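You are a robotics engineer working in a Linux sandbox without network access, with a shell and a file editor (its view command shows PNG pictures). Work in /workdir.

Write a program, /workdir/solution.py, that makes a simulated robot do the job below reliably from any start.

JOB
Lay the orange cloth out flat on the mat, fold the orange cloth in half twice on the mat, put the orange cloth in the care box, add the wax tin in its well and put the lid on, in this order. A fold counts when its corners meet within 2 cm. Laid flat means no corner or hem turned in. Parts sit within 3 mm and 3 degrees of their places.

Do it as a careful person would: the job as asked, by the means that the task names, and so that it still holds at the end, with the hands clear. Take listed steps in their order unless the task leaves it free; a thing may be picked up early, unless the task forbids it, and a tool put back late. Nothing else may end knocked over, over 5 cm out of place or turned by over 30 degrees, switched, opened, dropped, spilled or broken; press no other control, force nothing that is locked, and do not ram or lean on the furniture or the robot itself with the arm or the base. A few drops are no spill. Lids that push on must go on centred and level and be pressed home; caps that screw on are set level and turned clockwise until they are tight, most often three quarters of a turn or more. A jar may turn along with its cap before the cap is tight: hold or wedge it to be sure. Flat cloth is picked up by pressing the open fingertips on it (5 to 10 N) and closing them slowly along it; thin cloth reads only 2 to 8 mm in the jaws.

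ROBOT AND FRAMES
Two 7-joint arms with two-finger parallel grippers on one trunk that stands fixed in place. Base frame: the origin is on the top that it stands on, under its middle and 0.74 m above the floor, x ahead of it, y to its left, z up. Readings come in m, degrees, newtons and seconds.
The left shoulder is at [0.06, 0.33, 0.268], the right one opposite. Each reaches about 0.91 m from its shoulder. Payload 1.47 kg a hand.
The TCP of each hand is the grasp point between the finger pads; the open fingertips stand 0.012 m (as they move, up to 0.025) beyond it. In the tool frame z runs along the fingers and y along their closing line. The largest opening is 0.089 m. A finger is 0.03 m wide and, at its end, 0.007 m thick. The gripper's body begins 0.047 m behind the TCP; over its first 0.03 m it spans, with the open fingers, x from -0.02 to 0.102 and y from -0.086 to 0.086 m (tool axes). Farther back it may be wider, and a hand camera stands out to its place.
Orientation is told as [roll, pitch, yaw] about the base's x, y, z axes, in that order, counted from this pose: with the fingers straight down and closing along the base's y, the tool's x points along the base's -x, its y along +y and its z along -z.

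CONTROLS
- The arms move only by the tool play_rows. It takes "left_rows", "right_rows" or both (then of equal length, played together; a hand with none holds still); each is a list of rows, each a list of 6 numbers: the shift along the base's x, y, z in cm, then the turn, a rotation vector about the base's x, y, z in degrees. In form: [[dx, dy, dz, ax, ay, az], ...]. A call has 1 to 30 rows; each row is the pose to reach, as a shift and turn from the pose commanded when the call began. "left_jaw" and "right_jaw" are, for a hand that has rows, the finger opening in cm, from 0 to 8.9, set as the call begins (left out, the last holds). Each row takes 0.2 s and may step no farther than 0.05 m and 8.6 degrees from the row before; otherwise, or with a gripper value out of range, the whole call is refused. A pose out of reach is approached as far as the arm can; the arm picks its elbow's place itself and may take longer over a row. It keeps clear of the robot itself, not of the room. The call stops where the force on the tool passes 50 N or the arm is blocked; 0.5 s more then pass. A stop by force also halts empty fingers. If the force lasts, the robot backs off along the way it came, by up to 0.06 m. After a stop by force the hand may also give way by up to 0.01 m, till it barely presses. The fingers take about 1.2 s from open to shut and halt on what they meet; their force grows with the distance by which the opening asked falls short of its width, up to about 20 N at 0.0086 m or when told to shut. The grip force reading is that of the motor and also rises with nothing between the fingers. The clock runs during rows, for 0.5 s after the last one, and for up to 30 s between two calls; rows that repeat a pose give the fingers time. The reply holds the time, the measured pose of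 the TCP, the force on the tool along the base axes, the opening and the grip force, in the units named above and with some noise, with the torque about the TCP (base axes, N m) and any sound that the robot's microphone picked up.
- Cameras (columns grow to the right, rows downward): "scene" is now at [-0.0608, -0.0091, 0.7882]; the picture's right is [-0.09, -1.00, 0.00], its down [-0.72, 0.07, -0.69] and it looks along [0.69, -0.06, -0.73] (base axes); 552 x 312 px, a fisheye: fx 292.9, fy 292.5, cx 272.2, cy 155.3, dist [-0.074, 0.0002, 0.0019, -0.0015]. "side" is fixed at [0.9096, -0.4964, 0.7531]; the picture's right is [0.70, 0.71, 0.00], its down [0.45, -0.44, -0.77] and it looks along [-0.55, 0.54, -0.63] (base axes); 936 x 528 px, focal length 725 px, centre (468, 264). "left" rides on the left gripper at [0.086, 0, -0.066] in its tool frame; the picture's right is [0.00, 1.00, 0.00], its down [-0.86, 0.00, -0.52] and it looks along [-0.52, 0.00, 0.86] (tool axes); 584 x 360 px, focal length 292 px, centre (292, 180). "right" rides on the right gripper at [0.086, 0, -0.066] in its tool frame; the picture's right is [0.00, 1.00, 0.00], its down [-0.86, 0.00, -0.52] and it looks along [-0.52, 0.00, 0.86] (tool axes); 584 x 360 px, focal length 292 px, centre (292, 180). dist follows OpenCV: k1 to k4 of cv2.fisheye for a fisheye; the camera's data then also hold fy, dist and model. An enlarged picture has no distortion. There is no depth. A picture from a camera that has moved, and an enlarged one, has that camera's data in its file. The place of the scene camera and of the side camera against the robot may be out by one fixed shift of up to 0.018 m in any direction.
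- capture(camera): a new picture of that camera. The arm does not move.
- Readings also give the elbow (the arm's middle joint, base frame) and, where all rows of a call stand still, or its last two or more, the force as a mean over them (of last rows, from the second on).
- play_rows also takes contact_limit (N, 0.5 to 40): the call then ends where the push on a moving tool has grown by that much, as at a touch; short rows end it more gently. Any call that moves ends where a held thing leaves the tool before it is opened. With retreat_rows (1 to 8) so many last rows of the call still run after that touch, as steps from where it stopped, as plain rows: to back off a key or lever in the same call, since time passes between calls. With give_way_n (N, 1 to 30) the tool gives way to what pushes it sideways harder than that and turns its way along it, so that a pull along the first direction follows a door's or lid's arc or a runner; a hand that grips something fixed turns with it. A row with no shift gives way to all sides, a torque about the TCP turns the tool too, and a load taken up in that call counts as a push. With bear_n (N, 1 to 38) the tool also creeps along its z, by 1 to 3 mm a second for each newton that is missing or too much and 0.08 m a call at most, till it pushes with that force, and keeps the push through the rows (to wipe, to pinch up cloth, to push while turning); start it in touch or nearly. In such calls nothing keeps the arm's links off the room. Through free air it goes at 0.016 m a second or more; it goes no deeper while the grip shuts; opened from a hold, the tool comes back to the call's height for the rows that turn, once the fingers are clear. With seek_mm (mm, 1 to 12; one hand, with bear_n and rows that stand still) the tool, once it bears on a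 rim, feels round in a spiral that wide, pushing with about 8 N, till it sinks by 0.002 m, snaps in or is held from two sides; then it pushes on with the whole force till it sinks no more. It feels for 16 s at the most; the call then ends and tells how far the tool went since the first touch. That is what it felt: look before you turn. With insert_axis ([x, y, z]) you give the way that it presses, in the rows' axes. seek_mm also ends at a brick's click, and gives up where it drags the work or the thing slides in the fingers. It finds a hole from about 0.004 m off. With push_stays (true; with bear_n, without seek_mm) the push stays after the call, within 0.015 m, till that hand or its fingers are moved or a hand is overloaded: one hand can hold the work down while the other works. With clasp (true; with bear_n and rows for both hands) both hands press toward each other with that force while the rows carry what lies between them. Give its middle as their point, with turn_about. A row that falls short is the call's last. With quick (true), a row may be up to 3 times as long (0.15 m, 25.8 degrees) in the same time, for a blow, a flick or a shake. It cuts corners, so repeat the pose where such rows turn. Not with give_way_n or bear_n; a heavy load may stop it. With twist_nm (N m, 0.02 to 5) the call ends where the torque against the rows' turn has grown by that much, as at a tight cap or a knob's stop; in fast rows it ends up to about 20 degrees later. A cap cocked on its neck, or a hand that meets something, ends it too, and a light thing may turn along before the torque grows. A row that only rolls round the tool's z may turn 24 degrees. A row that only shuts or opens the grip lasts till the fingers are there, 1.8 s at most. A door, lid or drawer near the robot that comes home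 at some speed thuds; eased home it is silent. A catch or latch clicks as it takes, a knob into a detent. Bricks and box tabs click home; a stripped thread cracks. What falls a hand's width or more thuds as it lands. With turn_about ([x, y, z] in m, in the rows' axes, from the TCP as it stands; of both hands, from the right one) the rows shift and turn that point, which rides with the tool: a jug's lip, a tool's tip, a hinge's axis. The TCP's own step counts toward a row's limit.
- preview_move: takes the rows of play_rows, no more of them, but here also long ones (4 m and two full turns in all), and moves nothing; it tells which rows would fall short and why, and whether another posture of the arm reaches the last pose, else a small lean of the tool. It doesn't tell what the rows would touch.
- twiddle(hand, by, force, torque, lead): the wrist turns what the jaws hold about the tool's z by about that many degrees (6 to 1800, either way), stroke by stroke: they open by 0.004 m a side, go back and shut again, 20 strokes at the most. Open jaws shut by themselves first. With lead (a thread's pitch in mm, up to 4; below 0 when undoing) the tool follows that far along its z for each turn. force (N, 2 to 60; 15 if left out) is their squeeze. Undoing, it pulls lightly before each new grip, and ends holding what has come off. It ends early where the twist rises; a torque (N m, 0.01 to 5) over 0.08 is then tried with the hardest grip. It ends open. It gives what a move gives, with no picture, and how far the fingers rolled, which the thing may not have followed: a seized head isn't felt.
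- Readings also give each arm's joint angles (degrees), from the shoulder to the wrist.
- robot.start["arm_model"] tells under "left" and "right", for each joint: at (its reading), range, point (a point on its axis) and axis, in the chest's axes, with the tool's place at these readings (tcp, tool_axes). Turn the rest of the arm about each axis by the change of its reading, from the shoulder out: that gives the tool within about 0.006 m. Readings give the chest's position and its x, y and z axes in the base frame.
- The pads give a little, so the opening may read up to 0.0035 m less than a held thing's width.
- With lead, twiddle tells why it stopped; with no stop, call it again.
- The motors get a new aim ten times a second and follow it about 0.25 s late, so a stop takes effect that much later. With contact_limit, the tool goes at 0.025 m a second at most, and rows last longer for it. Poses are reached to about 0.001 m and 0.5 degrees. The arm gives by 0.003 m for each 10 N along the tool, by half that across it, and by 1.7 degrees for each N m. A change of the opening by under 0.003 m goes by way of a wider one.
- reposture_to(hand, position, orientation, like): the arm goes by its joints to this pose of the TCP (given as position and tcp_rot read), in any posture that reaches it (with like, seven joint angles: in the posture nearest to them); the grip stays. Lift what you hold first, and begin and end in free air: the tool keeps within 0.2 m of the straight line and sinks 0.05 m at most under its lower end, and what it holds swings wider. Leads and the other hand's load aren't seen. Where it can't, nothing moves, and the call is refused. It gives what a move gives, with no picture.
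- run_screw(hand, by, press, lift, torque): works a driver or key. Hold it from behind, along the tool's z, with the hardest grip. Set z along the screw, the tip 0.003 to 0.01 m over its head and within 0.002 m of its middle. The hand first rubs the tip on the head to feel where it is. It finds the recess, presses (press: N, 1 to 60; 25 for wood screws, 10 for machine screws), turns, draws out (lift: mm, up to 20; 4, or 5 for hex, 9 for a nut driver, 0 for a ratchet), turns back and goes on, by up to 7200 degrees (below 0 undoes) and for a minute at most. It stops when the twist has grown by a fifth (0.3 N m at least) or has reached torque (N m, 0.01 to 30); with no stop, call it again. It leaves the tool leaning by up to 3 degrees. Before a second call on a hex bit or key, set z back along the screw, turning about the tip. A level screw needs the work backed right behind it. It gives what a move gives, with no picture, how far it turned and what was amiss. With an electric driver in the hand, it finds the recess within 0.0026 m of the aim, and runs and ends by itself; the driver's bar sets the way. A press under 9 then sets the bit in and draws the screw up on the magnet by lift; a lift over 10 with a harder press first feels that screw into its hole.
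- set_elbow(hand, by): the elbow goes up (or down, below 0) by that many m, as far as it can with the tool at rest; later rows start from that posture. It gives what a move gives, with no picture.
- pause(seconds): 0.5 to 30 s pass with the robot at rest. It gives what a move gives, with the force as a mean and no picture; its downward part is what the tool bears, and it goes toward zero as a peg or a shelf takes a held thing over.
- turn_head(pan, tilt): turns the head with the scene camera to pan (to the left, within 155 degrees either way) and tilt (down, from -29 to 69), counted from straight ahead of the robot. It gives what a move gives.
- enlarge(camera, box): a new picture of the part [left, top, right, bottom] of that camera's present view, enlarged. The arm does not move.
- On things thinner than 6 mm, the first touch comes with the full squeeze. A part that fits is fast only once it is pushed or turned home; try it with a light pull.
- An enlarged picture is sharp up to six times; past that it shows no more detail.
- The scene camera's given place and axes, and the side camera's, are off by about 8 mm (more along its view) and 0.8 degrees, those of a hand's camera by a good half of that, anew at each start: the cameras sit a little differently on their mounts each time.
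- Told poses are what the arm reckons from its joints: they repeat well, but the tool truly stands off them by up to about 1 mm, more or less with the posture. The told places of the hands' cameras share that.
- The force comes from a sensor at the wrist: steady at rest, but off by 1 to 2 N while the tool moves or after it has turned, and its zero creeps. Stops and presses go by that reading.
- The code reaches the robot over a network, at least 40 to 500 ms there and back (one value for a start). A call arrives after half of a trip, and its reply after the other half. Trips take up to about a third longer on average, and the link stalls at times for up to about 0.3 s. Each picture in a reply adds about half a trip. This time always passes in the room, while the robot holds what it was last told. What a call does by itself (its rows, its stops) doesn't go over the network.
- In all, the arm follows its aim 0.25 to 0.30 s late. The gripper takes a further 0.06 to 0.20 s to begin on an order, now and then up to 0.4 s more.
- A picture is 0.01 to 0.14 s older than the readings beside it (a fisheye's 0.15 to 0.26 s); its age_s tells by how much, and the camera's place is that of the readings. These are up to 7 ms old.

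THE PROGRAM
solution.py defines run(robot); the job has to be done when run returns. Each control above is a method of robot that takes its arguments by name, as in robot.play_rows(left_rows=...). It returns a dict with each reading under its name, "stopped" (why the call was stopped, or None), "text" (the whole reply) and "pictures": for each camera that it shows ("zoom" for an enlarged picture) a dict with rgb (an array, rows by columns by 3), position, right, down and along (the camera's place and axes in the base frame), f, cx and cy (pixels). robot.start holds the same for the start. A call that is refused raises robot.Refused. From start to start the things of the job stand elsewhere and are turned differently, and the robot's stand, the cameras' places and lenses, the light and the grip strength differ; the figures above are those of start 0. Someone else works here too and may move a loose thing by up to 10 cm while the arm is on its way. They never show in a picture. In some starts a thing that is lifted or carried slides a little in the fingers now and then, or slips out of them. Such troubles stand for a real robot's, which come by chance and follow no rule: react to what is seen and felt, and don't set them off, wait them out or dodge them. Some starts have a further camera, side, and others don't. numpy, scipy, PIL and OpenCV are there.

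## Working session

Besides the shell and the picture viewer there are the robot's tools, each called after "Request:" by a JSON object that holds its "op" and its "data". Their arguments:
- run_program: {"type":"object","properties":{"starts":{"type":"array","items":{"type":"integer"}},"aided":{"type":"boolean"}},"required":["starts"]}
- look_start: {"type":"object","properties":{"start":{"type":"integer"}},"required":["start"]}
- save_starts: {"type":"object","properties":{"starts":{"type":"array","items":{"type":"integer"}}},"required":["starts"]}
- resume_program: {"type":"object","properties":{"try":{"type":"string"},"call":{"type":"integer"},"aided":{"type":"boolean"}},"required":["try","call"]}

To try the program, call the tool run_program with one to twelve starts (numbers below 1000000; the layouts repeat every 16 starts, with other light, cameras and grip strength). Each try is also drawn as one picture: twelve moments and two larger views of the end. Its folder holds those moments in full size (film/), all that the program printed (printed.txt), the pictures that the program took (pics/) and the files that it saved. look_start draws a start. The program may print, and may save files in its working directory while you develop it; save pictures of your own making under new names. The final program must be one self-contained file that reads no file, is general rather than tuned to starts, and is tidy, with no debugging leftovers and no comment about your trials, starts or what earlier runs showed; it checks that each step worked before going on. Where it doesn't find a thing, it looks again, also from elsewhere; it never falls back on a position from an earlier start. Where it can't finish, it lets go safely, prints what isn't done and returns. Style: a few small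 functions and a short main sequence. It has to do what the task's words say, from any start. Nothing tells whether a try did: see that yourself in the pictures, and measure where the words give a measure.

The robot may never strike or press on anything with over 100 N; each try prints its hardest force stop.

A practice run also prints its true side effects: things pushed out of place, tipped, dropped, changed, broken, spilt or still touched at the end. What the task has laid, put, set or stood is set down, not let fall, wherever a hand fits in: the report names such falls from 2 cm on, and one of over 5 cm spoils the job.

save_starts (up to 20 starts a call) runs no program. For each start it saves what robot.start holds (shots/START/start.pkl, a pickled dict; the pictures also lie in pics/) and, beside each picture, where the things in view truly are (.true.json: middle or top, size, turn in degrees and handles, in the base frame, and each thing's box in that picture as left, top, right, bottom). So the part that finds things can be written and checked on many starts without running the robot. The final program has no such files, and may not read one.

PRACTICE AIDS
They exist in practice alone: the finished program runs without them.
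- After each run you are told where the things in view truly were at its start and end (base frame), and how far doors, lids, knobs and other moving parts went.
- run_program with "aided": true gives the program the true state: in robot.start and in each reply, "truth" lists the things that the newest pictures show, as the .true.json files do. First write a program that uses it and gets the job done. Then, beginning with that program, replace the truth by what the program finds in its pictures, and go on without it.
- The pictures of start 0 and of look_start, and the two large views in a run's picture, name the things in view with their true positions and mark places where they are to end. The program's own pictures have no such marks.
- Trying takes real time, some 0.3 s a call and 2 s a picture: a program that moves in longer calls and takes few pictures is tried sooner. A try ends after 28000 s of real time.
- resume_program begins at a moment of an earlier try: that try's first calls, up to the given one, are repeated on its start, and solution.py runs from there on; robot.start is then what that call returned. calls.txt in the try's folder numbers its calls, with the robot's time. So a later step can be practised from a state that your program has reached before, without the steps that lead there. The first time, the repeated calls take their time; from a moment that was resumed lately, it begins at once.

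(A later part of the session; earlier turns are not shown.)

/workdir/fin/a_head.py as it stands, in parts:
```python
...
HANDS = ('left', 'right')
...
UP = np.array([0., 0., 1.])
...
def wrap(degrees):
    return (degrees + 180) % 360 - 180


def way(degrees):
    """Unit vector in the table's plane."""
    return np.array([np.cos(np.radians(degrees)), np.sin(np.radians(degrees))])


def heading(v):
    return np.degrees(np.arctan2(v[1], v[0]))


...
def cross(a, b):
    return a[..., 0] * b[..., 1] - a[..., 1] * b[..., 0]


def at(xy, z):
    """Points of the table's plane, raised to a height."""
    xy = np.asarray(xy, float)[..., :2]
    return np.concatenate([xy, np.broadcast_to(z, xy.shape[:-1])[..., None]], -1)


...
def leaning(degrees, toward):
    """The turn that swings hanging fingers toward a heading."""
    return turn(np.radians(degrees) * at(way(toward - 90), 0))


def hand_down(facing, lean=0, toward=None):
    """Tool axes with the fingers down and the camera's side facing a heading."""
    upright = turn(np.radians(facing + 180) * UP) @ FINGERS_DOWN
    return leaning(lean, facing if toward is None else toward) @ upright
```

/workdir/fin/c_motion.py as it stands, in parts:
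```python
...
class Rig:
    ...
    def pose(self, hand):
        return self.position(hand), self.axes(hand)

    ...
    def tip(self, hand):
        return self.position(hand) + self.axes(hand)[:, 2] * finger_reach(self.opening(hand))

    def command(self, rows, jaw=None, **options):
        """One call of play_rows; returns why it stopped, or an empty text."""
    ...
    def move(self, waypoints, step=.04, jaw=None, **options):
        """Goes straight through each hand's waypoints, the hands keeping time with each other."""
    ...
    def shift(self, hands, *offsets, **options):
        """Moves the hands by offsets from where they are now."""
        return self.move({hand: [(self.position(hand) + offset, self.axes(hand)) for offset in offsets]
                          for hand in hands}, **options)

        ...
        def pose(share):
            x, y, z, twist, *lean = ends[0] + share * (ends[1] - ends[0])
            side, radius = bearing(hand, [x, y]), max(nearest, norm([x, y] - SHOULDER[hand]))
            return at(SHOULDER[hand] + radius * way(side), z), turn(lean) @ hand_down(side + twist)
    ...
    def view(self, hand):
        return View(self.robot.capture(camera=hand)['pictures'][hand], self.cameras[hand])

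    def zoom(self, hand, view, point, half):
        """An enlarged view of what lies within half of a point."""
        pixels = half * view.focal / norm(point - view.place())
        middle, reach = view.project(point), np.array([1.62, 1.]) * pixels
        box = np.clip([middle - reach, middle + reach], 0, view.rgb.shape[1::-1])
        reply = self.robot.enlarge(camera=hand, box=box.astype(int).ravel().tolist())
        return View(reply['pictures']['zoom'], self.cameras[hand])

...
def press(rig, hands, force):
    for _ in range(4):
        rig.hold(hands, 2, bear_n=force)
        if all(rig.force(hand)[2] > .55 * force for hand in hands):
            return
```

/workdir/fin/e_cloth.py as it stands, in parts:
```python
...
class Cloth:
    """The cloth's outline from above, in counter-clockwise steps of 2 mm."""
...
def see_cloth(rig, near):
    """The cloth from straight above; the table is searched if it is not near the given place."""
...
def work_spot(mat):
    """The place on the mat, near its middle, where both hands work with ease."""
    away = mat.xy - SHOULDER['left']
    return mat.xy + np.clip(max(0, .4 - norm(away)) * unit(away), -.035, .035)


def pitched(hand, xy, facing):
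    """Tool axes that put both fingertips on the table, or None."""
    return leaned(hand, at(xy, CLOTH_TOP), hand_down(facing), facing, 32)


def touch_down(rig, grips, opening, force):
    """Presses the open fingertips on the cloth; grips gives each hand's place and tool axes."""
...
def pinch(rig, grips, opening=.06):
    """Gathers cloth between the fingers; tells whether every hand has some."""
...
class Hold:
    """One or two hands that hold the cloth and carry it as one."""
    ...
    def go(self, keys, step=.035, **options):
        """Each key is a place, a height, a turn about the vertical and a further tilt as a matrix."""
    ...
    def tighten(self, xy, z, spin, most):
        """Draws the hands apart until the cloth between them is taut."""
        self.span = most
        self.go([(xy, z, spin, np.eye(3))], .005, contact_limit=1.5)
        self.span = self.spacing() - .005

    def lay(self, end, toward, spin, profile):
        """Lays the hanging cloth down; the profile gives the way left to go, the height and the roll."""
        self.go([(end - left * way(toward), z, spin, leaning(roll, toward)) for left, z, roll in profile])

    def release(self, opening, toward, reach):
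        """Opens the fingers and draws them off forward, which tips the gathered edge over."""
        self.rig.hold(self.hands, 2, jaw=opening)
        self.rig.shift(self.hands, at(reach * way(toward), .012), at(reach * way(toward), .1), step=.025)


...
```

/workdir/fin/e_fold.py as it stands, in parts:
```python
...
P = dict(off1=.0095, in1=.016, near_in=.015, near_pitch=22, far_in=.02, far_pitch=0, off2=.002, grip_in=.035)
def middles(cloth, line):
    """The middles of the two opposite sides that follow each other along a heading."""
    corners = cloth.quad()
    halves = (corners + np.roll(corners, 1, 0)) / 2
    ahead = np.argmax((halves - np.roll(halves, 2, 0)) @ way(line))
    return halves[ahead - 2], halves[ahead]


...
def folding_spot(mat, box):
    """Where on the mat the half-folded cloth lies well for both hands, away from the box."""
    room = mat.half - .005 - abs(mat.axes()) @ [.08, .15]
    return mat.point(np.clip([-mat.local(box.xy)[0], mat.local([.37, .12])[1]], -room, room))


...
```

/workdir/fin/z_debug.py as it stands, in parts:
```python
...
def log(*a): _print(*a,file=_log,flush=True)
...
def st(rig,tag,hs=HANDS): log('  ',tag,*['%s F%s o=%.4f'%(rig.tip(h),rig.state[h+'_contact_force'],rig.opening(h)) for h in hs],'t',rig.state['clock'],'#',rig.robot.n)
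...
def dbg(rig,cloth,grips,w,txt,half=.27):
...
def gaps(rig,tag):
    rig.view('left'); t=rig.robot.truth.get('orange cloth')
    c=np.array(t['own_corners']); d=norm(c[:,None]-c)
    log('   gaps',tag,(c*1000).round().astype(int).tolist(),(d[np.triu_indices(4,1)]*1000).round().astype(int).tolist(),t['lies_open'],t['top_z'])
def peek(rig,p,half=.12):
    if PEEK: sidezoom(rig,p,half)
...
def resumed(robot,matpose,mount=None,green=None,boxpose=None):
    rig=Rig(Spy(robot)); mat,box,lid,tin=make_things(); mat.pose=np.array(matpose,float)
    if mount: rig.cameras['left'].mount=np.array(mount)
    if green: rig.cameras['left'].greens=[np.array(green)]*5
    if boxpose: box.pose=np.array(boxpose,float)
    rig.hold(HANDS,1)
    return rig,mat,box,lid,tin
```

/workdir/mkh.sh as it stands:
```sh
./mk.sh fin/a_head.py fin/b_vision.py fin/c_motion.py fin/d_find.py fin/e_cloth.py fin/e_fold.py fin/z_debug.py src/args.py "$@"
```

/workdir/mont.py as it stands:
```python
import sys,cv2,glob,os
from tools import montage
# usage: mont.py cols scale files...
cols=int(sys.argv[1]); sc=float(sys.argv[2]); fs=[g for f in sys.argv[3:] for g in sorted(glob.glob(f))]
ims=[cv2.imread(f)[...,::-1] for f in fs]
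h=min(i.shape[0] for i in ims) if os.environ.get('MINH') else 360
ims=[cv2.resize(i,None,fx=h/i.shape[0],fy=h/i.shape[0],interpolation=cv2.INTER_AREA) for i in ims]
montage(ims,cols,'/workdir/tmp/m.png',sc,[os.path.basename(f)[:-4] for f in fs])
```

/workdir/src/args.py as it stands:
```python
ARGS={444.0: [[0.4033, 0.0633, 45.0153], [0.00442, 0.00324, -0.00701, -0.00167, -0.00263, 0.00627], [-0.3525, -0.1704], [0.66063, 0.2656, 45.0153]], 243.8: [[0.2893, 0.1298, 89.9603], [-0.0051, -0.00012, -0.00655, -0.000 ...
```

View /workdir/tmp/m.png

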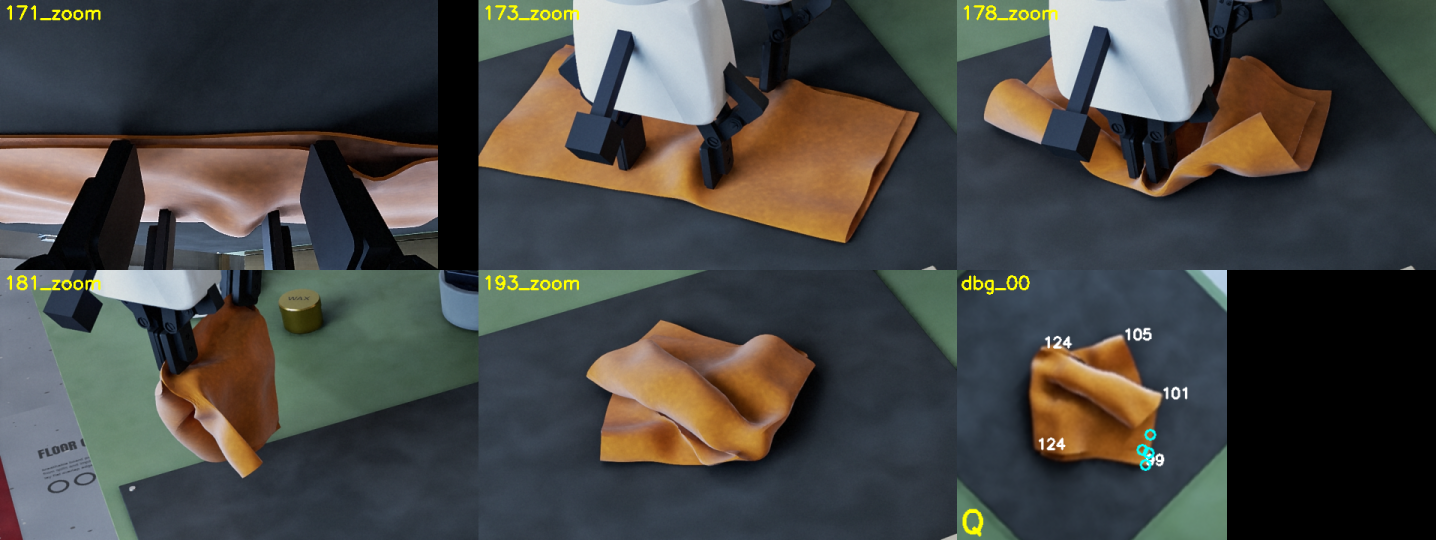

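```bash
cd /workdir && cat > src/h4.py <<'EOF'
MOVES=10
def corners(rig):
    rig.view('right'); t=rig.robot.truth['orange cloth']; return (np.array(t['own_corners'])*1000).round().astype(int).tolist()
def slide(rig,hands,offset,force,rows):
    rig.command({hand:[[*100*share*offset,0,0,0,0] for share in np.arange(1,rows+1)/rows] for hand in hands},bear_n=force)
def rim(cloth,xy,line):
    d=cloth.outline-xy; s=d[(abs(abs(cross(way(line),d))-.03)<.008)&(abs(d@way(line))<.04)]
    return xy+np.median(s@way(line))*way(line)
def run(robot):
    rig,mat,box,lid,tin=resumed(robot,*ARGS[min(ARGS,key=lambda t:abs(t-266.2))])
    spot=folding_spot(mat,box)
    cloth=Cloth(rig.view('left'),spot)
    near,far=middles(cloth,0); line=heading(far-near); near,far=rim(cloth,near,line),rim(cloth,far,line); log(near,far,line)
    u=way(line); heel=lambda p:.015*np.cos(np.radians(p)); drag=Q['drag']; op=Q['op']
    grips={'left':(far-(heel(Q['fp'])+Q['fa'])*u,hand_down(line,-Q['fp'])),'right':(near+(heel(Q['np'])+.009)*u,hand_down(line+180,-Q['np']))}
    touch_down(rig,grips,op,6); st(rig,'touch')
    slide(rig,['right'],drag*u,6,4); st(rig,'slid')
    back=-(rig.tip('right')[:2]-grips['right'][0])@u-.009+Q['na']
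    rig.shift(['right'],.01*UP,at(back*u,.01),at(back*u,.001),step=.01); st(rig,'moved')
    rig.zoom('right',rig.view('right'),at(near,.005),.05); peek(rig,at((near+far)/2,0),.1); log(corners(rig))
    press(rig,HANDS,9); st(rig,'pressed')
    if Q['restore']:
        rig.hold(HANDS,4,jaw=.014,bear_n=9); st(rig,'half'); log(corners(rig)); peek(rig,at((near+far)/2,0),.1)
        p,R=rig.pose('right'); pivot=rig.tip('right')+.015*R[:,0]; T=leaning(-(Q['np']+3),line)
        goal=(pivot+T@(p-pivot)+.002*UP,T@R); rig.move({'right':[goal]},.01); press(rig,['right'],6); st(rig,'upright')
        slide(rig,['right'],-Q['restore']*u,6,4); st(rig,'restored'); log(corners(rig)); peek(rig,at((near+far)/2,0),.1)
    if rig.hold(HANDS,4,jaw=0,bear_n=9): rig.hold(HANDS,4,jaw=0)
    st(rig,'pinched'); log(corners(rig)); peek(rig,at((near+far)/2,0),.1)
    hold=Hold(rig,HANDS); end=spot+[0,.035]; toward=90
    spin = wrap(toward + 90 - hold.line + 90) % 180 - 90
    hold.go([(hold.middle, .06, 0, np.eye(3)), (hold.middle, .16, 0, np.eye(3)),
             (end - .2 * way(toward), .17, spin, np.eye(3))], .03); st(rig, 'hang'); gaps(rig, 'hang'); peek(rig, at(end - .2 * way(toward), .09))
    if Q['taut']: hold.tighten(end - .2 * way(toward), .17, spin, hold.span+.02); hold.span+=.003; st(rig, 'taut'); gaps(rig, 'taut'); peek(rig, at(end - .2 * way(toward), .09))
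    hold.lay(end, toward, spin, ((.195, .135, -5), (.13, .1, -15), (.06, .05, -25), (0, .016, -30))); gaps(rig, 'down')
    hold.release(.02, toward, .035)
    cloth=see_cloth(rig,spot); gaps(rig,'QUARTER'); peek(rig,at(cloth.middle,0),.1)
    dbg(rig,cloth,{},0,'Q',.17)
EOF
echo "Q=dict(drag=.009,op=.06,fp=22,fa=.004,np=25,na=.001,restore=0,taut=0)" > src/q.py
./mkh.sh src/q.py src/h4.py
cat > show.sh <<'EOF'
#!/bin/bash
cd /workdir/runs/$(ls /workdir/runs | tail -1); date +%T; grep -v elbow log.txt; python3 ../../mont.py ${1:-3} ${2:-0.75} pics/*zoom.png dbg_*.png
EOF
chmod +x show.sh
```

```text
13:12:18
```

Request:
{"op": "resume_program", "data": {"try": "034_start5", "call": 124, "aided": true}}

```text
start 5: the program ran to its end; ended at 356 s after 32 calls; force stops 0; side effects: none; picture: runs/038_start5/film.png
truly, at the start (base frame, m): orange cloth middle [0.236, -0.235, 0.024], its own corners [[0.205, -0.338, 0.001], [0.241, -0.246, 0.006], [0.192, -0.133, 0.001], [0.259, -0.289, 0.027]], 19% lying open; mat top [0.403, 0.064, 0.003], turned 45.0 degrees; care box top [0.681, 0.245, 0.005], turned 45.0 degrees; wax tin middle [0.091, -0.183, 0.016], turned 107.0 degrees; box lid middle [0.493, 0.57, 0.02], turned -161.0 degrees; oil flask middle [0.57, 0.312, 0.018], turned 45.0 degrees; care box middle [0.66, 0.266, 0.028], turned 45.0 degrees
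truly, at the end (base frame, m): orange cloth middle [0.367, 0.04, 0.008], its own corners [[0.312, -0.03, 0.01], [0.295, -0.018, 0.004], [0.292, -0.033, 0.004], [0.308, -0.035, 0.009]], 27% lying open; mat top [0.403, 0.064, 0.003], turned 45.0 degrees; care box top [0.681, 0.245, 0.005], turned 45.0 degrees; wax tin middle [0.091, -0.183, 0.016], turned 107.0 degrees; box lid middle [0.493, 0.57, 0.02], turned -161.0 degrees
```

```bash
/workdir/show.sh
```

```text
13:14:35
[0.2897 0.0615] [0.4382 0.0618] 0.13048607
   touch [0.4198 0.0614 0.0101] F[0.2, 0.7, 4.0] o=0.0603 [0.3129 0.0625 0.0106] F[-1.8, -1.7, 6.6] o=0.0603 t 318.8 # 7
   slid [0.4198 0.0614 0.0101] F[0.1, 0.7, 3.9] o=0.0603 [0.321  0.0631 0.0103] F[-2.1, -0.8, 4.6] o=0.0601 t 320.4 # 8
   moved [0.4198 0.0614 0.0101] F[0.3, 0.7, 4.0] o=0.0603 [0.3061 0.0614 0.0104] F[0.3, -0.2, 0.5] o=0.0596 t 322.1 # 9
[[299, -84, 6], [297, 208, 6], [296, 211, 4], [296, -84, 4]]
   pressed [0.4199 0.0594 0.0094] F[0.3, -0.8, 8.3] o=0.0601 [0.3063 0.0619 0.0096] F[-2.0, -2.2, 8.2] o=0.0603 t 325.5 # 15
   pinched [0.4189 0.0586 0.0088] F[-1.2, -2.0, 10.8] o=0.0041 [0.3083 0.0621 0.0101] F[0.2, -2.4, 10.0] o=0.0060 t 331.8 # 16
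[[310, -66, 11], [293, 185, 6], [291, 192, 4], [298, -71, 8]]
   hang [ 0.4182 -0.0987  0.1639] F[-0.5, 0.0, -0.1] o=0.0032 [ 0.3087 -0.1023  0.1655] F[0.3, 0.2, 0.0] o=0.0032 t 335.6 # 19
   gaps hang [[322, -118, 39], [292, -80, 51], [290, -96, 30], [306, -100, 28]] [50, 40, 26, 26, 34, 17] 0.11 0.188
   gaps down [[316, -28, 9], [295, -17, 4], [292, -33, 4], [308, -33, 9]] [24, 25, 9, 16, 21, 17] 0.25 0.049
   gaps QUARTER [[312, -30, 10], [295, -18, 4], [292, -33, 4], [308, -35, 9]] [22, 21, 6, 15, 22, 17] 0.27 0.024
#0 call 32 t 355 Q share 0.265
   own  [[0.312, -0.03, 0.01], [0.295, -0.018, 0.004], [0.292, -0.033, 0.004], [0.308, -0.035, 0.009]] 0.27 0.024
```

View /workdir/tmp/m.png

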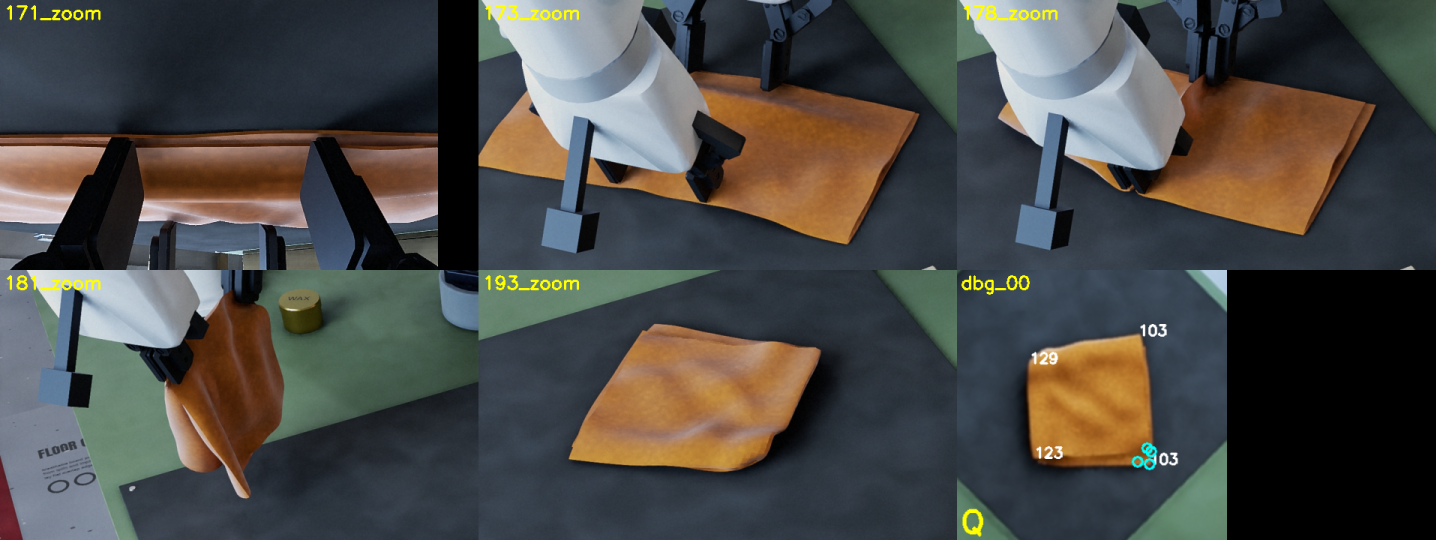

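```bash
cd /workdir && echo "Q=dict(drag=.009,op=.06,fp=22,fa=.004,np=25,na=.001,restore=.008,taut=1)" > src/q.py
./mkh.sh src/q.py src/h4.py
```

```text
13:15:00
```

Request:
{"op": "resume_program", "data": {"try": "034_start5", "call": 124, "aided": true}}

```text
start 5: the program ran to its end; ended at 366 s after 43 calls; force stops 0; side effects: none; picture: runs/039_start5/film.png
truly, at the start (base frame, m): orange cloth middle [0.236, -0.235, 0.024], its own corners [[0.205, -0.338, 0.001], [0.241, -0.246, 0.006], [0.192, -0.133, 0.001], [0.259, -0.289, 0.027]], 19% lying open; mat top [0.403, 0.064, 0.003], turned 45.0 degrees; care box top [0.681, 0.245, 0.005], turned 45.0 degrees; wax tin middle [0.091, -0.183, 0.016], turned 107.0 degrees; box lid middle [0.493, 0.57, 0.02], turned -161.0 degrees; oil flask middle [0.57, 0.312, 0.018], turned 45.0 degrees; care box middle [0.66, 0.266, 0.028], turned 45.0 degrees
truly, at the end (base frame, m): orange cloth middle [0.388, 0.029, 0.014], its own corners [[0.322, -0.034, 0.007], [0.348, 0.0, 0.012], [0.377, -0.043, 0.02], [0.365, -0.067, 0.004]], 28% lying open; mat top [0.403, 0.064, 0.003], turned 45.0 degrees; care box top [0.681, 0.245, 0.005], turned 45.0 degrees; wax tin middle [0.091, -0.183, 0.016], turned 107.0 degrees; box lid middle [0.493, 0.57, 0.02], turned -161.0 degrees
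```

```bash
/workdir/show.sh 3 .7
```

```text
13:17:46
[0.2897 0.0614] [0.4382 0.0618] 0.1498457
   touch [0.4194 0.0616 0.0101] F[0.0, 1.5, 4.2] o=0.0608 [0.3136 0.0622 0.0106] F[-1.3, -1.1, 5.2] o=0.0603 t 319.6 # 7
   slid [0.4194 0.0617 0.0101] F[0.0, 1.0, 4.0] o=0.0608 [0.3216 0.0622 0.0103] F[-2.1, 0.0, 3.1] o=0.0596 t 321.2 # 8
   moved [0.4194 0.0617 0.0101] F[0.1, 1.0, 4.2] o=0.0608 [0.3063 0.0616 0.0099] F[0.5, -0.3, 0.8] o=0.0596 t 322.9 # 9
[[299, -84, 6], [297, 208, 6], [296, 211, 4], [296, -84, 4]]
   pressed [0.4196 0.0615 0.0099] F[-0.6, 1.6, 10.0] o=0.0612 [0.306  0.0626 0.0091] F[-4.1, -3.7, 12.2] o=0.0616 t 326.3 # 15
   half [0.4194 0.0576 0.0097] F[0.3, -2.4, 10.0] o=0.0148 [0.3075 0.0627 0.0093] F[-1.7, -0.8, 8.9] o=0.0148 t 329.4 # 16
[[303, -73, 6], [292, 190, 6], [291, 199, 4], [299, -74, 5]]
   upright [0.4194 0.0576 0.0097] F[0.3, -2.5, 10.1] o=0.0148 [0.3085 0.0634 0.0065] F[-1.1, 0.7, 4.7] o=0.0136 t 332.8 # 20
   restored [0.4194 0.0576 0.0097] F[0.3, -2.6, 10.1] o=0.0148 [0.3044 0.0629 0.0065] F[3.2, 0.2, 5.1] o=0.0136 t 334.4 # 21
[[303, -71, 6], [291, 188, 6], [291, 199, 4], [299, -74, 5]]
   pinched [0.4185 0.0561 0.0101] F[-1.3, -4.7, 10.4] o=0.0064 [0.3025 0.0627 0.0084] F[0.1, -0.3, 9.1] o=0.0056 t 337.2 # 24
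[[309, -71, 7], [293, 187, 6], [293, 199, 4], [303, -74, 6]]
   hang [ 0.4212 -0.0962  0.1638] F[-0.1, 0.1, -0.3] o=0.0024 [ 0.306  -0.1041  0.1649] F[0.0, 0.6, 0.1] o=0.0024 t 341.8 # 27
   gaps hang [[323, -121, 28], [352, -60, 50], [352, -55, 4], [351, -93, 4]] [71, 76, 46, 46, 57, 38] 0.12 0.181
   STOP #30 343.7 stopped in row 3 (right hand): the force on the tool changed by as much as was asked; the commanded pose now lies on the row's lin
   taut [ 0.4241 -0.0973  0.1652] F[0.0, 0.0, -0.4] o=0.0024 [ 0.3038 -0.1032  0.1661] F[0.0, 0.1, 0.0] o=0.0024 t 343.7 # 30
   gaps taut [[323, -124, 30], [343, -100, 38], [370, -62, 5], [353, -95, 4]] [32, 82, 49, 57, 36, 37] 0.13 0.18
   gaps down [[323, -31, 4], [349, 2, 12], [377, -40, 19], [365, -66, 4]] [43, 57, 55, 51, 70, 32] 0.27 0.049
   gaps QUARTER [[322, -34, 7], [348, 0, 12], [377, -43, 20], [365, -67, 4]] [43, 57, 54, 52, 70, 31] 0.28 0.041
#0 call 43 t 365 Q share 0.278
   own  [[0.322, -0.034, 0.007], [0.348, 0.0, 0.012], [0.377, -0.043, 0.02], [0.365, -0.067, 0.004]] 0.28 0.041
```

View /workdir/tmp/m.png

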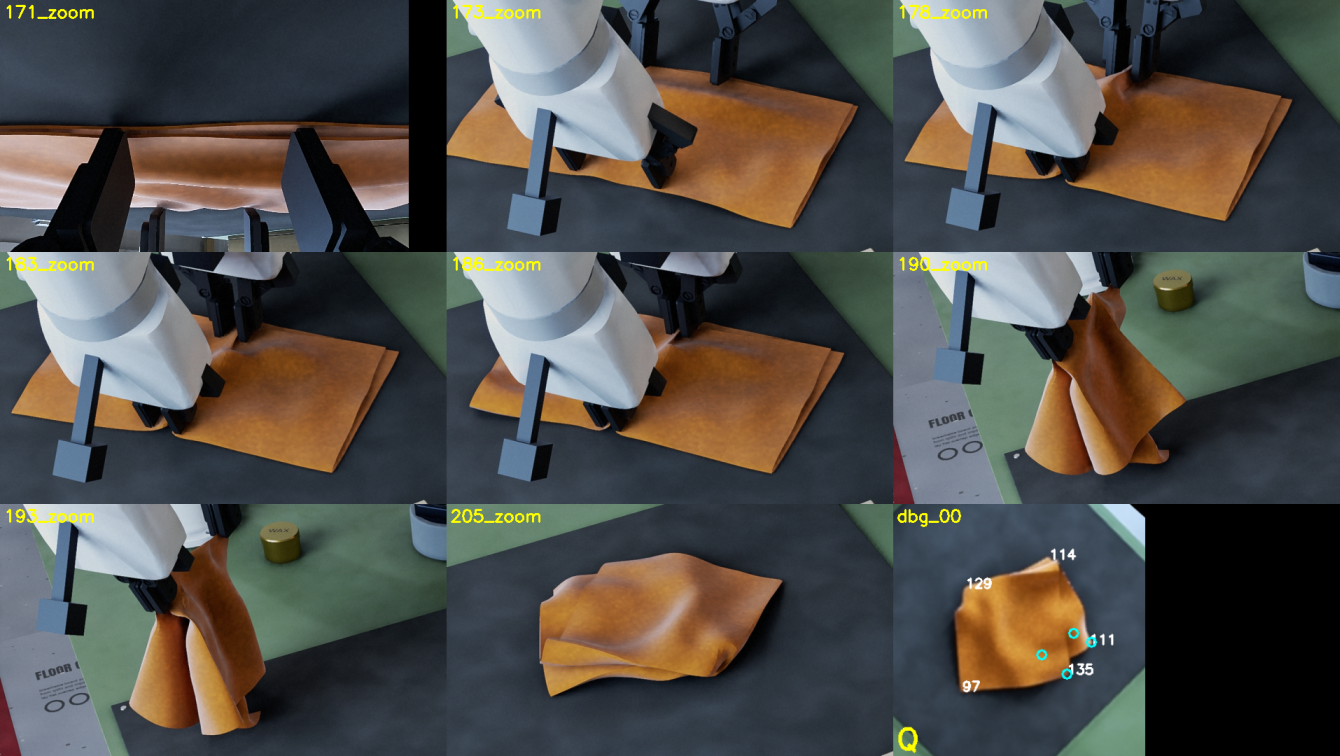

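```bash
cd /workdir && cat > src/h5.py <<'EOF'
MOVES=10
def corners(rig):
    rig.view('right'); t=rig.robot.truth['orange cloth']; return (np.array(t['own_corners'])*1000).round().astype(int).tolist()
def slide(rig,hands,offset,force,rows,**k):
    return rig.command({hand:[[*100*share*offset,0,0,0,0] for share in np.arange(1,rows+1)/rows] for hand in hands},bear_n=force,**k)
def rim(cloth,xy,line):
    d=cloth.outline-xy; s=d[(abs(abs(cross(way(line),d))-.03)<.008)&(abs(d@way(line))<.04)]
    return xy+np.median(s@way(line))*way(line)
def hang_lay(rig,end,toward,taut,shake=0):
    hold=Hold(rig,HANDS)
    spin = wrap(toward + 90 - hold.line + 90) % 180 - 90; top=end - .2 * way(toward)
    hold.go([(hold.middle, .06, 0, np.eye(3)), (hold.middle, .16, 0, np.eye(3)), (top, .17, spin, np.eye(3))], .03); st(rig, 'hang'); gaps(rig, 'hang'); toward and peek(rig, at(top, .09))
    if taut: s0=hold.span; hold.tighten(top, .17, spin, hold.span+.02); hold.span+=.004; st(rig, 'taut %.4f %.4f'%(s0,hold.span)); gaps(rig, 'taut'); toward and peek(rig, at(top, .09))
    if shake:
        hold.go([(top+s*way(toward),.17,spin,np.eye(3)) for s in (shake,-shake,shake,-shake,shake,-shake,0)],.048); rig.hold(HANDS,3); gaps(rig, 'shaken'); peek(rig, at(top, .09))
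    hold.lay(end, toward, spin, ((.195, .135, -5), (.13, .1, -15), (.06, .05, -25), (0, .016, -30))); toward and gaps(rig, 'down')
    hold.release(.02, toward, .035)
def run(robot):
    rig,mat,box,lid,tin=resumed(robot,*ARGS[min(ARGS,key=lambda t:abs(t-Q['t']))])
    spot=folding_spot(mat,box)
    if Q['first']:
        cloth=Cloth(rig.view('left'),work_spot(mat))
        right, left = middles(cloth, mat.yaw); line = heading(left - right)
        places = {'left': left - P['in1'] * way(line), 'right': right + P['in1'] * way(line)}
        pinch(rig,{hand: (xy, pitched(hand, xy, line)) for hand, xy in places.items()})
        hang_lay(rig,spot+[.06,0],0,1)
        cloth=see_cloth(rig,spot); gaps(rig,'HALF'); dbg(rig,cloth,{},0,'H',.17)
    else: cloth=Cloth(rig.view('left'),spot)
    near,far=middles(cloth,0); line=heading(far-near); log(near,far); near,far=rim(cloth,near,line),rim(cloth,far,line); log(near,far,line)
    u=way(line); heel=lambda p:.015*np.cos(np.radians(p)); drag=Q['drag']; op=Q['op']; F=Q['F']
    grips={'left':(far-(heel(Q['fp'])+Q['fa'])*u,hand_down(line,-Q['fp'])),'right':(near+(heel(Q['np'])+.009)*u,hand_down(line+180,-Q['np']))}
    touch_down(rig,grips,op,6); st(rig,'touch')
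    slide(rig,['right'],drag*u,6,4); st(rig,'slid')
    back=-(rig.tip('right')[:2]-grips['right'][0])@u-.009+Q['na']
    rig.shift(['right'],.01*UP,at(back*u,.01),at(back*u,.001),step=.01); st(rig,'moved')
    rig.zoom('right',rig.view('right'),at(near,.005),.05); log(corners(rig))
    press(rig,HANDS,F); st(rig,'pressed')
    if rig.hold(HANDS,4,jaw=0,bear_n=F): rig.hold(HANDS,4,jaw=0)
    st(rig,'pinched'); log(corners(rig)); peek(rig,at((near+far)/2,0),.1); rig.zoom('right',rig.view('right'),at(near,.005),.05)
    hang_lay(rig,spot+[0,.035],90,Q['taut'],Q['shake'])
    cloth=see_cloth(rig,spot); gaps(rig,'QUARTER'); peek(rig,at(cloth.middle,0),.1)
    dbg(rig,cloth,{},0,'Q',.17)
EOF
echo "Q=dict(t=266,first=1,drag=.011,op=.066,F=13,fp=22,fa=.004,np=25,na=.003,taut=1,shake=.02)" > src/q.py
./mkh.sh src/q.py src/h5.py
```

```text
13:19:03
```

Request:
{"op": "resume_program", "data": {"try": "031_start5", "call": 108, "aided": true}}

```text
start 5: the program ran to its end; ended at 363 s after 56 calls; force stops 0; side effects: none; picture: runs/040_start5/film.png
truly, at the start (base frame, m): orange cloth middle [0.236, -0.235, 0.024], its own corners [[0.205, -0.338, 0.001], [0.241, -0.246, 0.006], [0.192, -0.133, 0.001], [0.259, -0.289, 0.027]], 19% lying open; mat top [0.403, 0.064, 0.003], turned 45.0 degrees; care box top [0.681, 0.245, 0.005], turned 45.0 degrees; wax tin middle [0.091, -0.183, 0.016], turned 107.0 degrees; box lid middle [0.493, 0.57, 0.02], turned -161.0 degrees; oil flask middle [0.57, 0.312, 0.018], turned 45.0 degrees; care box middle [0.66, 0.266, 0.028], turned 45.0 degrees
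truly, at the end (base frame, m): orange cloth middle [0.362, 0.034, 0.007], its own corners [[0.303, -0.03, 0.01], [0.279, -0.015, 0.005], [0.276, -0.027, 0.004], [0.299, -0.037, 0.008]], 28% lying open; mat top [0.403, 0.064, 0.003], turned 45.0 degrees; care box top [0.681, 0.245, 0.005], turned 45.0 degrees; wax tin middle [0.091, -0.183, 0.016], turned 107.0 degrees; box lid middle [0.493, 0.57, 0.02], turned -161.0 degrees
```

```bash
/workdir/show.sh 3 .7
```

```text
13:22:36
   pinch [0.5076 0.1475 0.0044] F[0.1, -1.2, 9.3] o=0.0028 [ 0.3257 -0.036   0.004 ] F[-1.5, -0.4, 10.7] o=0.0028 t 283.5 # 7
   hang [0.2216 0.1948 0.1639] F[0.0, 1.1, -0.7] o=0.0028 [ 0.2231 -0.0675  0.1665] F[-0.1, 0.0, -0.1] o=0.0028 t 287.6 # 8
   gaps hang [[222, -87, 39], [233, 207, 38], [235, 210, 34], [222, -84, 36]] [294, 297, 4, 5, 291, 294] 0.09 0.184
   STOP #10 289.3 stopped in row 3 (left hand): the force on the tool changed by as much as was asked; the commanded pose now lies on the row's line
   taut 0.2585 0.2688 [0.2232 0.1985 0.168 ] F[-0.1, -1.2, -0.1] o=0.0028 [ 0.2245 -0.0713  0.1683] F[-0.1, 1.3, -0.2] o=0.0028 t 289.3 # 10
   gaps taut [[219, -86, 43], [225, 208, 40], [229, 210, 38], [219, -83, 38]] [294, 296, 6, 5, 291, 293] 0.08 0.186
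   gaps HALF [[300, -87, 6], [297, 208, 6], [296, 209, 4], [295, -85, 5]] [295, 296, 5, 2, 293, 294] 0.54 0.011
#0 call 19 t 307 H share 0.517
   own  [[0.3, -0.087, 0.006], [0.297, 0.208, 0.006], [0.296, 0.209, 0.004], [0.295, -0.085, 0.005]] 0.54 0.011
[0.2947 0.061 ] [0.4442 0.0618]
[0.2937 0.061 ] [0.4437 0.0617] 0.28795087
   touch [0.4258 0.0611 0.0098] F[-1.0, 1.5, 7.2] o=0.0664 [0.3175 0.0617 0.0113] F[-2.5, -1.1, 5.7] o=0.0668 t 320.1 # 23
   slid [0.4258 0.0612 0.0098] F[-0.9, 1.5, 6.5] o=0.0659 [0.328  0.0622 0.0112] F[-2.5, -0.3, 4.8] o=0.0668 t 321.6 # 24
   moved [0.4259 0.0612 0.0099] F[-1.0, 1.6, 6.6] o=0.0664 [0.3108 0.0613 0.0111] F[-0.2, 0.0, 0.3] o=0.0664 t 323.2 # 25
[[300, -86, 6], [297, 205, 6], [295, 209, 4], [295, -84, 6]]
   pressed [0.4257 0.0607 0.0096] F[-0.9, 2.2, 13.3] o=0.0672 [0.3112 0.0625 0.0101] F[-6.5, -3.7, 15.3] o=0.0685 t 325.8 # 29
   pinched [0.4253 0.0583 0.0097] F[-1.9, 0.1, 15.2] o=0.0080 [0.3163 0.0647 0.0101] F[-0.4, -0.3, 14.5] o=0.0071 t 329.6 # 30
[[311, -66, 5], [298, 185, 6], [292, 189, 4], [304, -61, 4]]
   hang [ 0.4163 -0.0978  0.1633] F[-0.3, -0.1, -0.1] o=0.0024 [ 0.3087 -0.1051  0.1621] F[0.3, 0.1, -0.3] o=0.0043 t 335.3 # 36
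   gaps hang [[318, -120, 31], [281, -110, 44], [278, -111, 32], [304, -125, 28]] [40, 41, 15, 12, 32, 30] 0.09 0.179
   STOP #39 337.1 stopped in row 2 (right hand): the force on the tool changed by as much as was asked; the commanded pose now lies on the row's lin
   taut 0.1093 0.1091 [ 0.4182 -0.0988  0.1641] F[-0.1, -0.1, -0.1] o=0.0024 [ 0.3083 -0.1049  0.1629] F[0.2, -0.2, -0.3] o=0.0043 t 337.1 # 39
   gaps taut [[318, -117, 31], [280, -107, 44], [276, -107, 32], [303, -124, 28]] [41, 43, 17, 13, 33, 32] 0.09 0.18
   gaps shaken [[315, -109, 39], [280, -101, 52], [276, -101, 39], [302, -114, 35]] [38, 40, 14, 14, 31, 29] 0.09 0.187
   gaps down [[306, -30, 9], [279, -15, 5], [276, -27, 4], [299, -36, 8]] [31, 31, 9, 12, 29, 25] 0.27 0.049
   gaps QUARTER [[303, -30, 10], [279, -15, 5], [276, -27, 4], [299, -37, 8]] [29, 28, 8, 12, 30, 25] 0.28 0.023
#1 call 56 t 362 Q share 0.273
   own  [[0.303, -0.03, 0.01], [0.279, -0.015, 0.005], [0.276, -0.027, 0.004], [0.299, -0.037, 0.008]] 0.28 0.023
```

View /workdir/tmp/m.png

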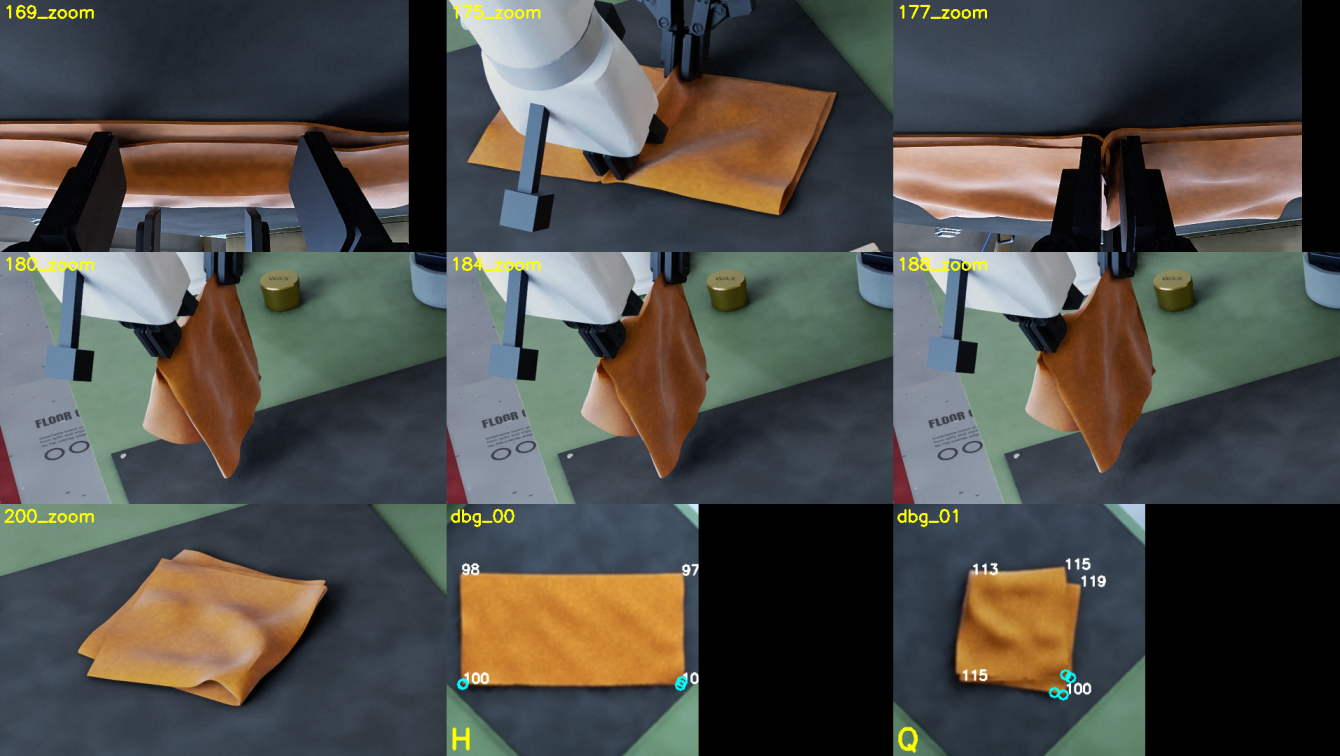

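```bash
cd /workdir/runs/040_start5 && ls pics/*.png | tr '\n' ' '; python3 - <<'EOF'
import cv2,glob,numpy as np
fs=sorted(glob.glob('pics/*left.png'))[-6:-2]+sorted(glob.glob('../038_start5/pics/*left.png'))[-4:-2]
ims=[]
for f in fs:
    i=cv2.imread(f)[60:300,172:412]; i=cv2.resize(i,None,fx=2,fy=2,interpolation=cv2.INTER_CUBIC); cv2.putText(i,f[-22:],(5,20),0,.6,(0,255,255),2); ims.append(i)
cv2.imwrite('/workdir/tmp/m.png',np.vstack([np.hstack(ims[:3]),np.hstack(ims[3:])]))
EOF
```

```text
pics/139_left.png pics/141_left.png pics/149_left.png pics/151_left.png pics/159_left.png pics/160_left.png pics/168_right.png pics/169_zoom.png pics/170_right.png pics/173_right.png pics/174_side.png pics/175_zoom.png pics/176_right.png pics/177_zoom.png pics/179_left.png pics/180_zoom.png pics/183_left.png pics/184_zoom.png pics/187_left.png pics/188_zoom.png pics/190_left.png pics/198_left.png pics/199_left.png pics/200_zoom.png 
```

View /workdir/tmp/m.png

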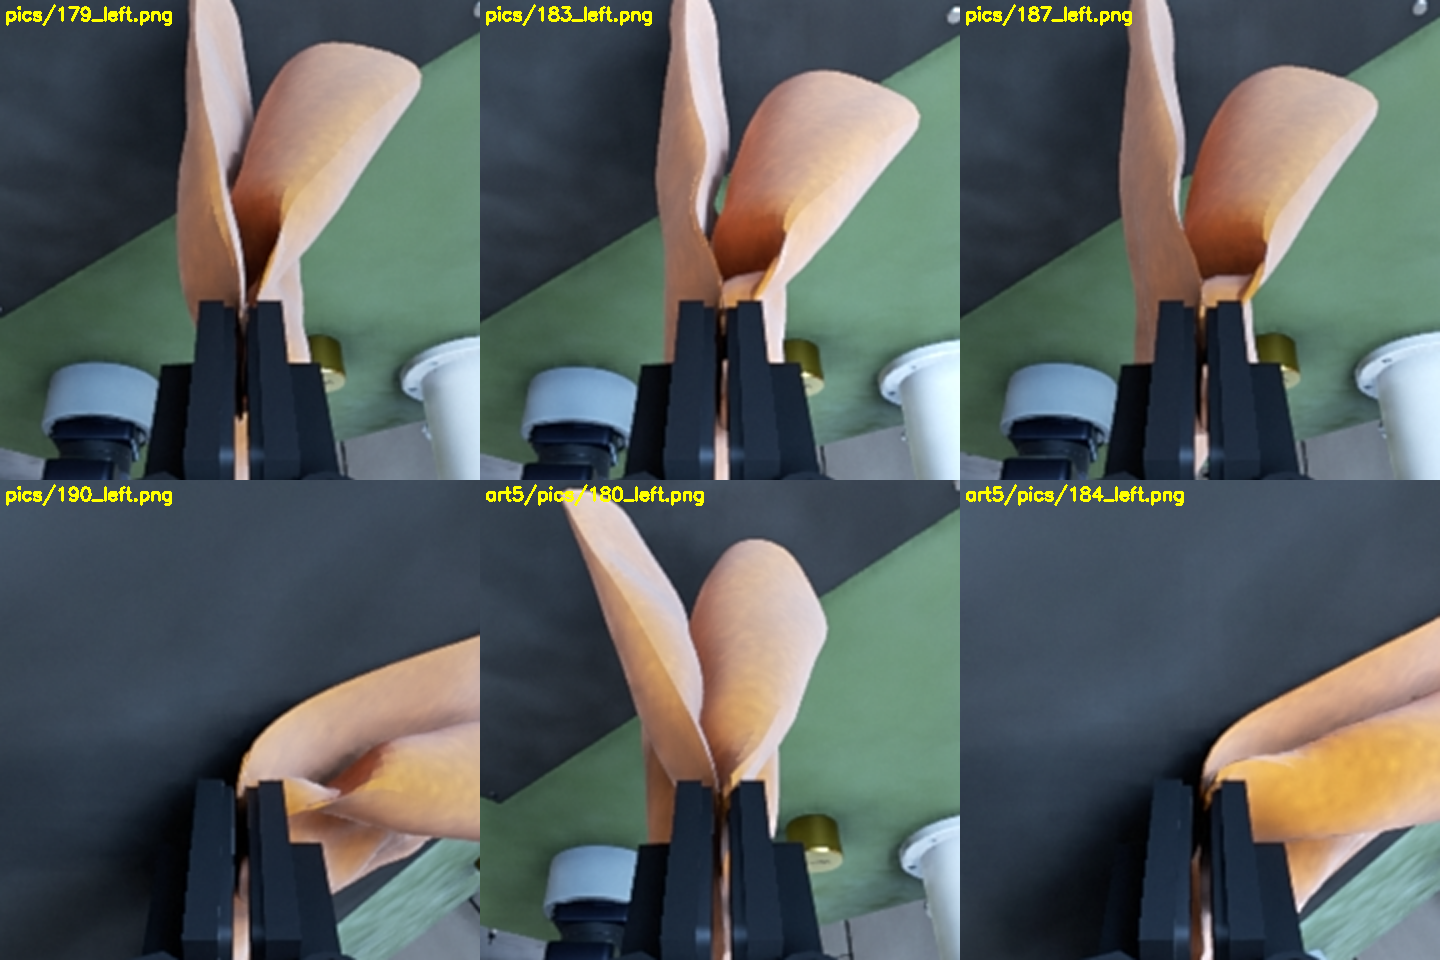

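```bash
cd /workdir && sed -n 120,132p runs/040_start5/calls.txt; python3 - <<'EOF'
s=open('/workdir/src/h5.py').read()
old=s[s.index("    touch_down(rig,grips,op,6)"):s.index("    hang_lay(rig,spot+[0,.035],90")]
new='''    touch_down(rig,grips,op,6); st(rig,'touch')
    slide(rig,['right'],drag*u,6,4); st(rig,'slid')
    back=-(rig.tip('right')[:2]-grips['right'][0])@u-.009+Q['na']
    if Q['seq']: rig.shift(['left'],at(-Q['seq']*u,.012),step=.01)
    rig.shift(['right'],.01*UP,at(back*u,.01),at(back*u,.001),step=.01); st(rig,'moved'); log(corners(rig))
    for H in ([['right'],['left']] if Q['seq'] else [HANDS]):
        if H==['left']: rig.shift(H,-.011*UP,step=.01)
        press(rig,H,F); st(rig,'pressed')
        if H==['left']: rig.zoom('left',rig.view('left'),at(far,.01),.04)
        if rig.hold(H,4,jaw=0,bear_n=F): rig.hold(H,4,jaw=0)
        st(rig,'pinched'); log(corners(rig))
    peek(rig,at((near+far)/2,0),.1); rig.zoom('right',rig.view('right'),at(near,.01),.04); rig.zoom('left',rig.view('left'),at(far,.01),.04)
'''
s=s.replace(old,new).replace("gaps(rig, 'hang'); toward and peek(rig, at(top, .09))","gaps(rig, 'hang'); toward and (peek(rig, at(top, .09)),[rig.zoom(h,rig.view(h),rig.tip(h)-.03*UP,.08) for h in HANDS])")
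open('/workdir/src/h5.py','w').write(s)
EOF
echo "Q=dict(t=266,first=0,drag=.011,op=.06,F=11,fp=15,fa=.004,np=25,na=.003,taut=0,shake=0,seq=.006)" > src/q.py
./mkh.sh src/q.py src/h5.py
```

```text
120 292.5 s play_rows
121 294.1 s play_rows
122 296.8 s play_rows
123 301.4 s play_rows
124 306.0 s play_rows
125 307.3 s set_elbow
126 307.5 s capture
127 307.9 s capture
128 315.0 s play_rows
129 316.5 s play_rows
130 318.8 s play_rows
131 320.1 s play_rows
132 321.6 s play_rows
13:24:41
```

Request:
{"op": "resume_program", "data": {"try": "040_start5", "call": 126, "aided": true}}

```text
start 5: the program ran to its end; ended at 366 s after 43 calls; force stops 0; side effects: none; picture: runs/041_start5/film.png
truly, at the start (base frame, m): orange cloth middle [0.236, -0.235, 0.024], its own corners [[0.205, -0.338, 0.001], [0.241, -0.246, 0.006], [0.192, -0.133, 0.001], [0.259, -0.289, 0.027]], 19% lying open; mat top [0.403, 0.064, 0.003], turned 45.0 degrees; care box top [0.681, 0.245, 0.005], turned 45.0 degrees; wax tin middle [0.091, -0.183, 0.016], turned 107.0 degrees; box lid middle [0.493, 0.57, 0.02], turned -161.0 degrees; oil flask middle [0.57, 0.312, 0.018], turned 45.0 degrees; care box middle [0.66, 0.266, 0.028], turned 45.0 degrees
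truly, at the end (base frame, m): orange cloth middle [0.381, 0.029, 0.018], its own corners [[0.332, -0.035, 0.014], [0.351, 0.018, 0.006], [0.352, 0.032, 0.004], [0.338, -0.059, 0.017]], 25% lying open; mat top [0.403, 0.064, 0.003], turned 45.0 degrees; care box top [0.681, 0.245, 0.005], turned 45.0 degrees; wax tin middle [0.091, -0.183, 0.016], turned 107.0 degrees; box lid middle [0.493, 0.57, 0.02], turned -161.0 degrees
```

```bash
/workdir/show.sh 3 .7
```

```text
13:28:20
[0.2945 0.0604] [0.4438 0.0618]
[0.2932 0.0604] [0.4437 0.0618] 0.520761
   touch [0.425  0.0617 0.0083] F[-0.9, 1.0, 5.2] o=0.0596 [0.3174 0.0616 0.011 ] F[-0.8, -1.8, 4.6] o=0.0603 t 320.8 # 6
   slid [0.4251 0.0617 0.0082] F[-0.9, 1.0, 5.1] o=0.0596 [0.3276 0.0613 0.0104] F[-2.7, 0.4, 2.9] o=0.0601 t 322.4 # 7
   moved [0.4183 0.0614 0.0171] F[-0.2, 0.2, -0.1] o=0.0596 [0.3102 0.0613 0.0105] F[0.0, 0.2, 1.2] o=0.0601 t 325.1 # 9
[[300, -85, 6], [297, 204, 6], [295, 209, 4], [295, -83, 5]]
   pressed [0.4184 0.0614 0.0171] F[-0.2, 0.1, -0.2] o=0.0596 [0.3105 0.0619 0.0098] F[-4.2, -1.9, 11.5] o=0.0616 t 326.5 # 11
   pinched [0.4183 0.0614 0.0171] F[-0.3, 0.3, 0.0] o=0.0596 [0.3131 0.067  0.0091] F[-1.7, 4.5, 11.1] o=0.0032 t 332.9 # 12
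[[294, -75, 6], [291, 185, 6], [288, 192, 4], [291, -74, 4]]
   pressed [0.4187 0.0607 0.008 ] F[-1.3, 1.3, 9.7] o=0.0608 [0.3131 0.067  0.0091] F[-1.6, 4.7, 11.1] o=0.0032 t 335.5 # 15
   pinched [0.4201 0.0584 0.0085] F[0.9, -0.9, 10.0] o=0.0060 [0.3132 0.067  0.0091] F[-1.6, 4.6, 11.2] o=0.0032 t 339.6 # 18
[[313, -75, 7], [310, 182, 6], [307, 191, 4], [304, -77, 7]]
   STOP #26 343.2 stopped in row 3 (right hand): the held thing left the tool; the commanded pose is now the measured one
   hang [0.4193 0.0595 0.0343] F[1.0, -0.4, 2.0] o=0.0024 [0.3144 0.0632 0.0344] F[-0.1, 0.8, 1.1] o=0.0000 t 343.2 # 26
   gaps hang [[313, -61, 6], [311, 182, 6], [307, 191, 4], [308, -77, 7]] [243, 252, 17, 10, 259, 268] 0.44 0.053
   gaps down [[339, -37, 21], [351, 18, 6], [352, 32, 4], [338, -57, 24]] [58, 72, 20, 14, 78, 92] 0.24 0.047
   gaps QUARTER [[332, -35, 14], [351, 18, 6], [352, 32, 4], [338, -59, 17]] [57, 71, 25, 14, 79, 93] 0.25 0.043
#0 call 43 t 365 Q share 0.249
   own  [[0.332, -0.035, 0.014], [0.351, 0.018, 0.006], [0.352, 0.032, 0.004], [0.338, -0.059, 0.017]] 0.25 0.043
```

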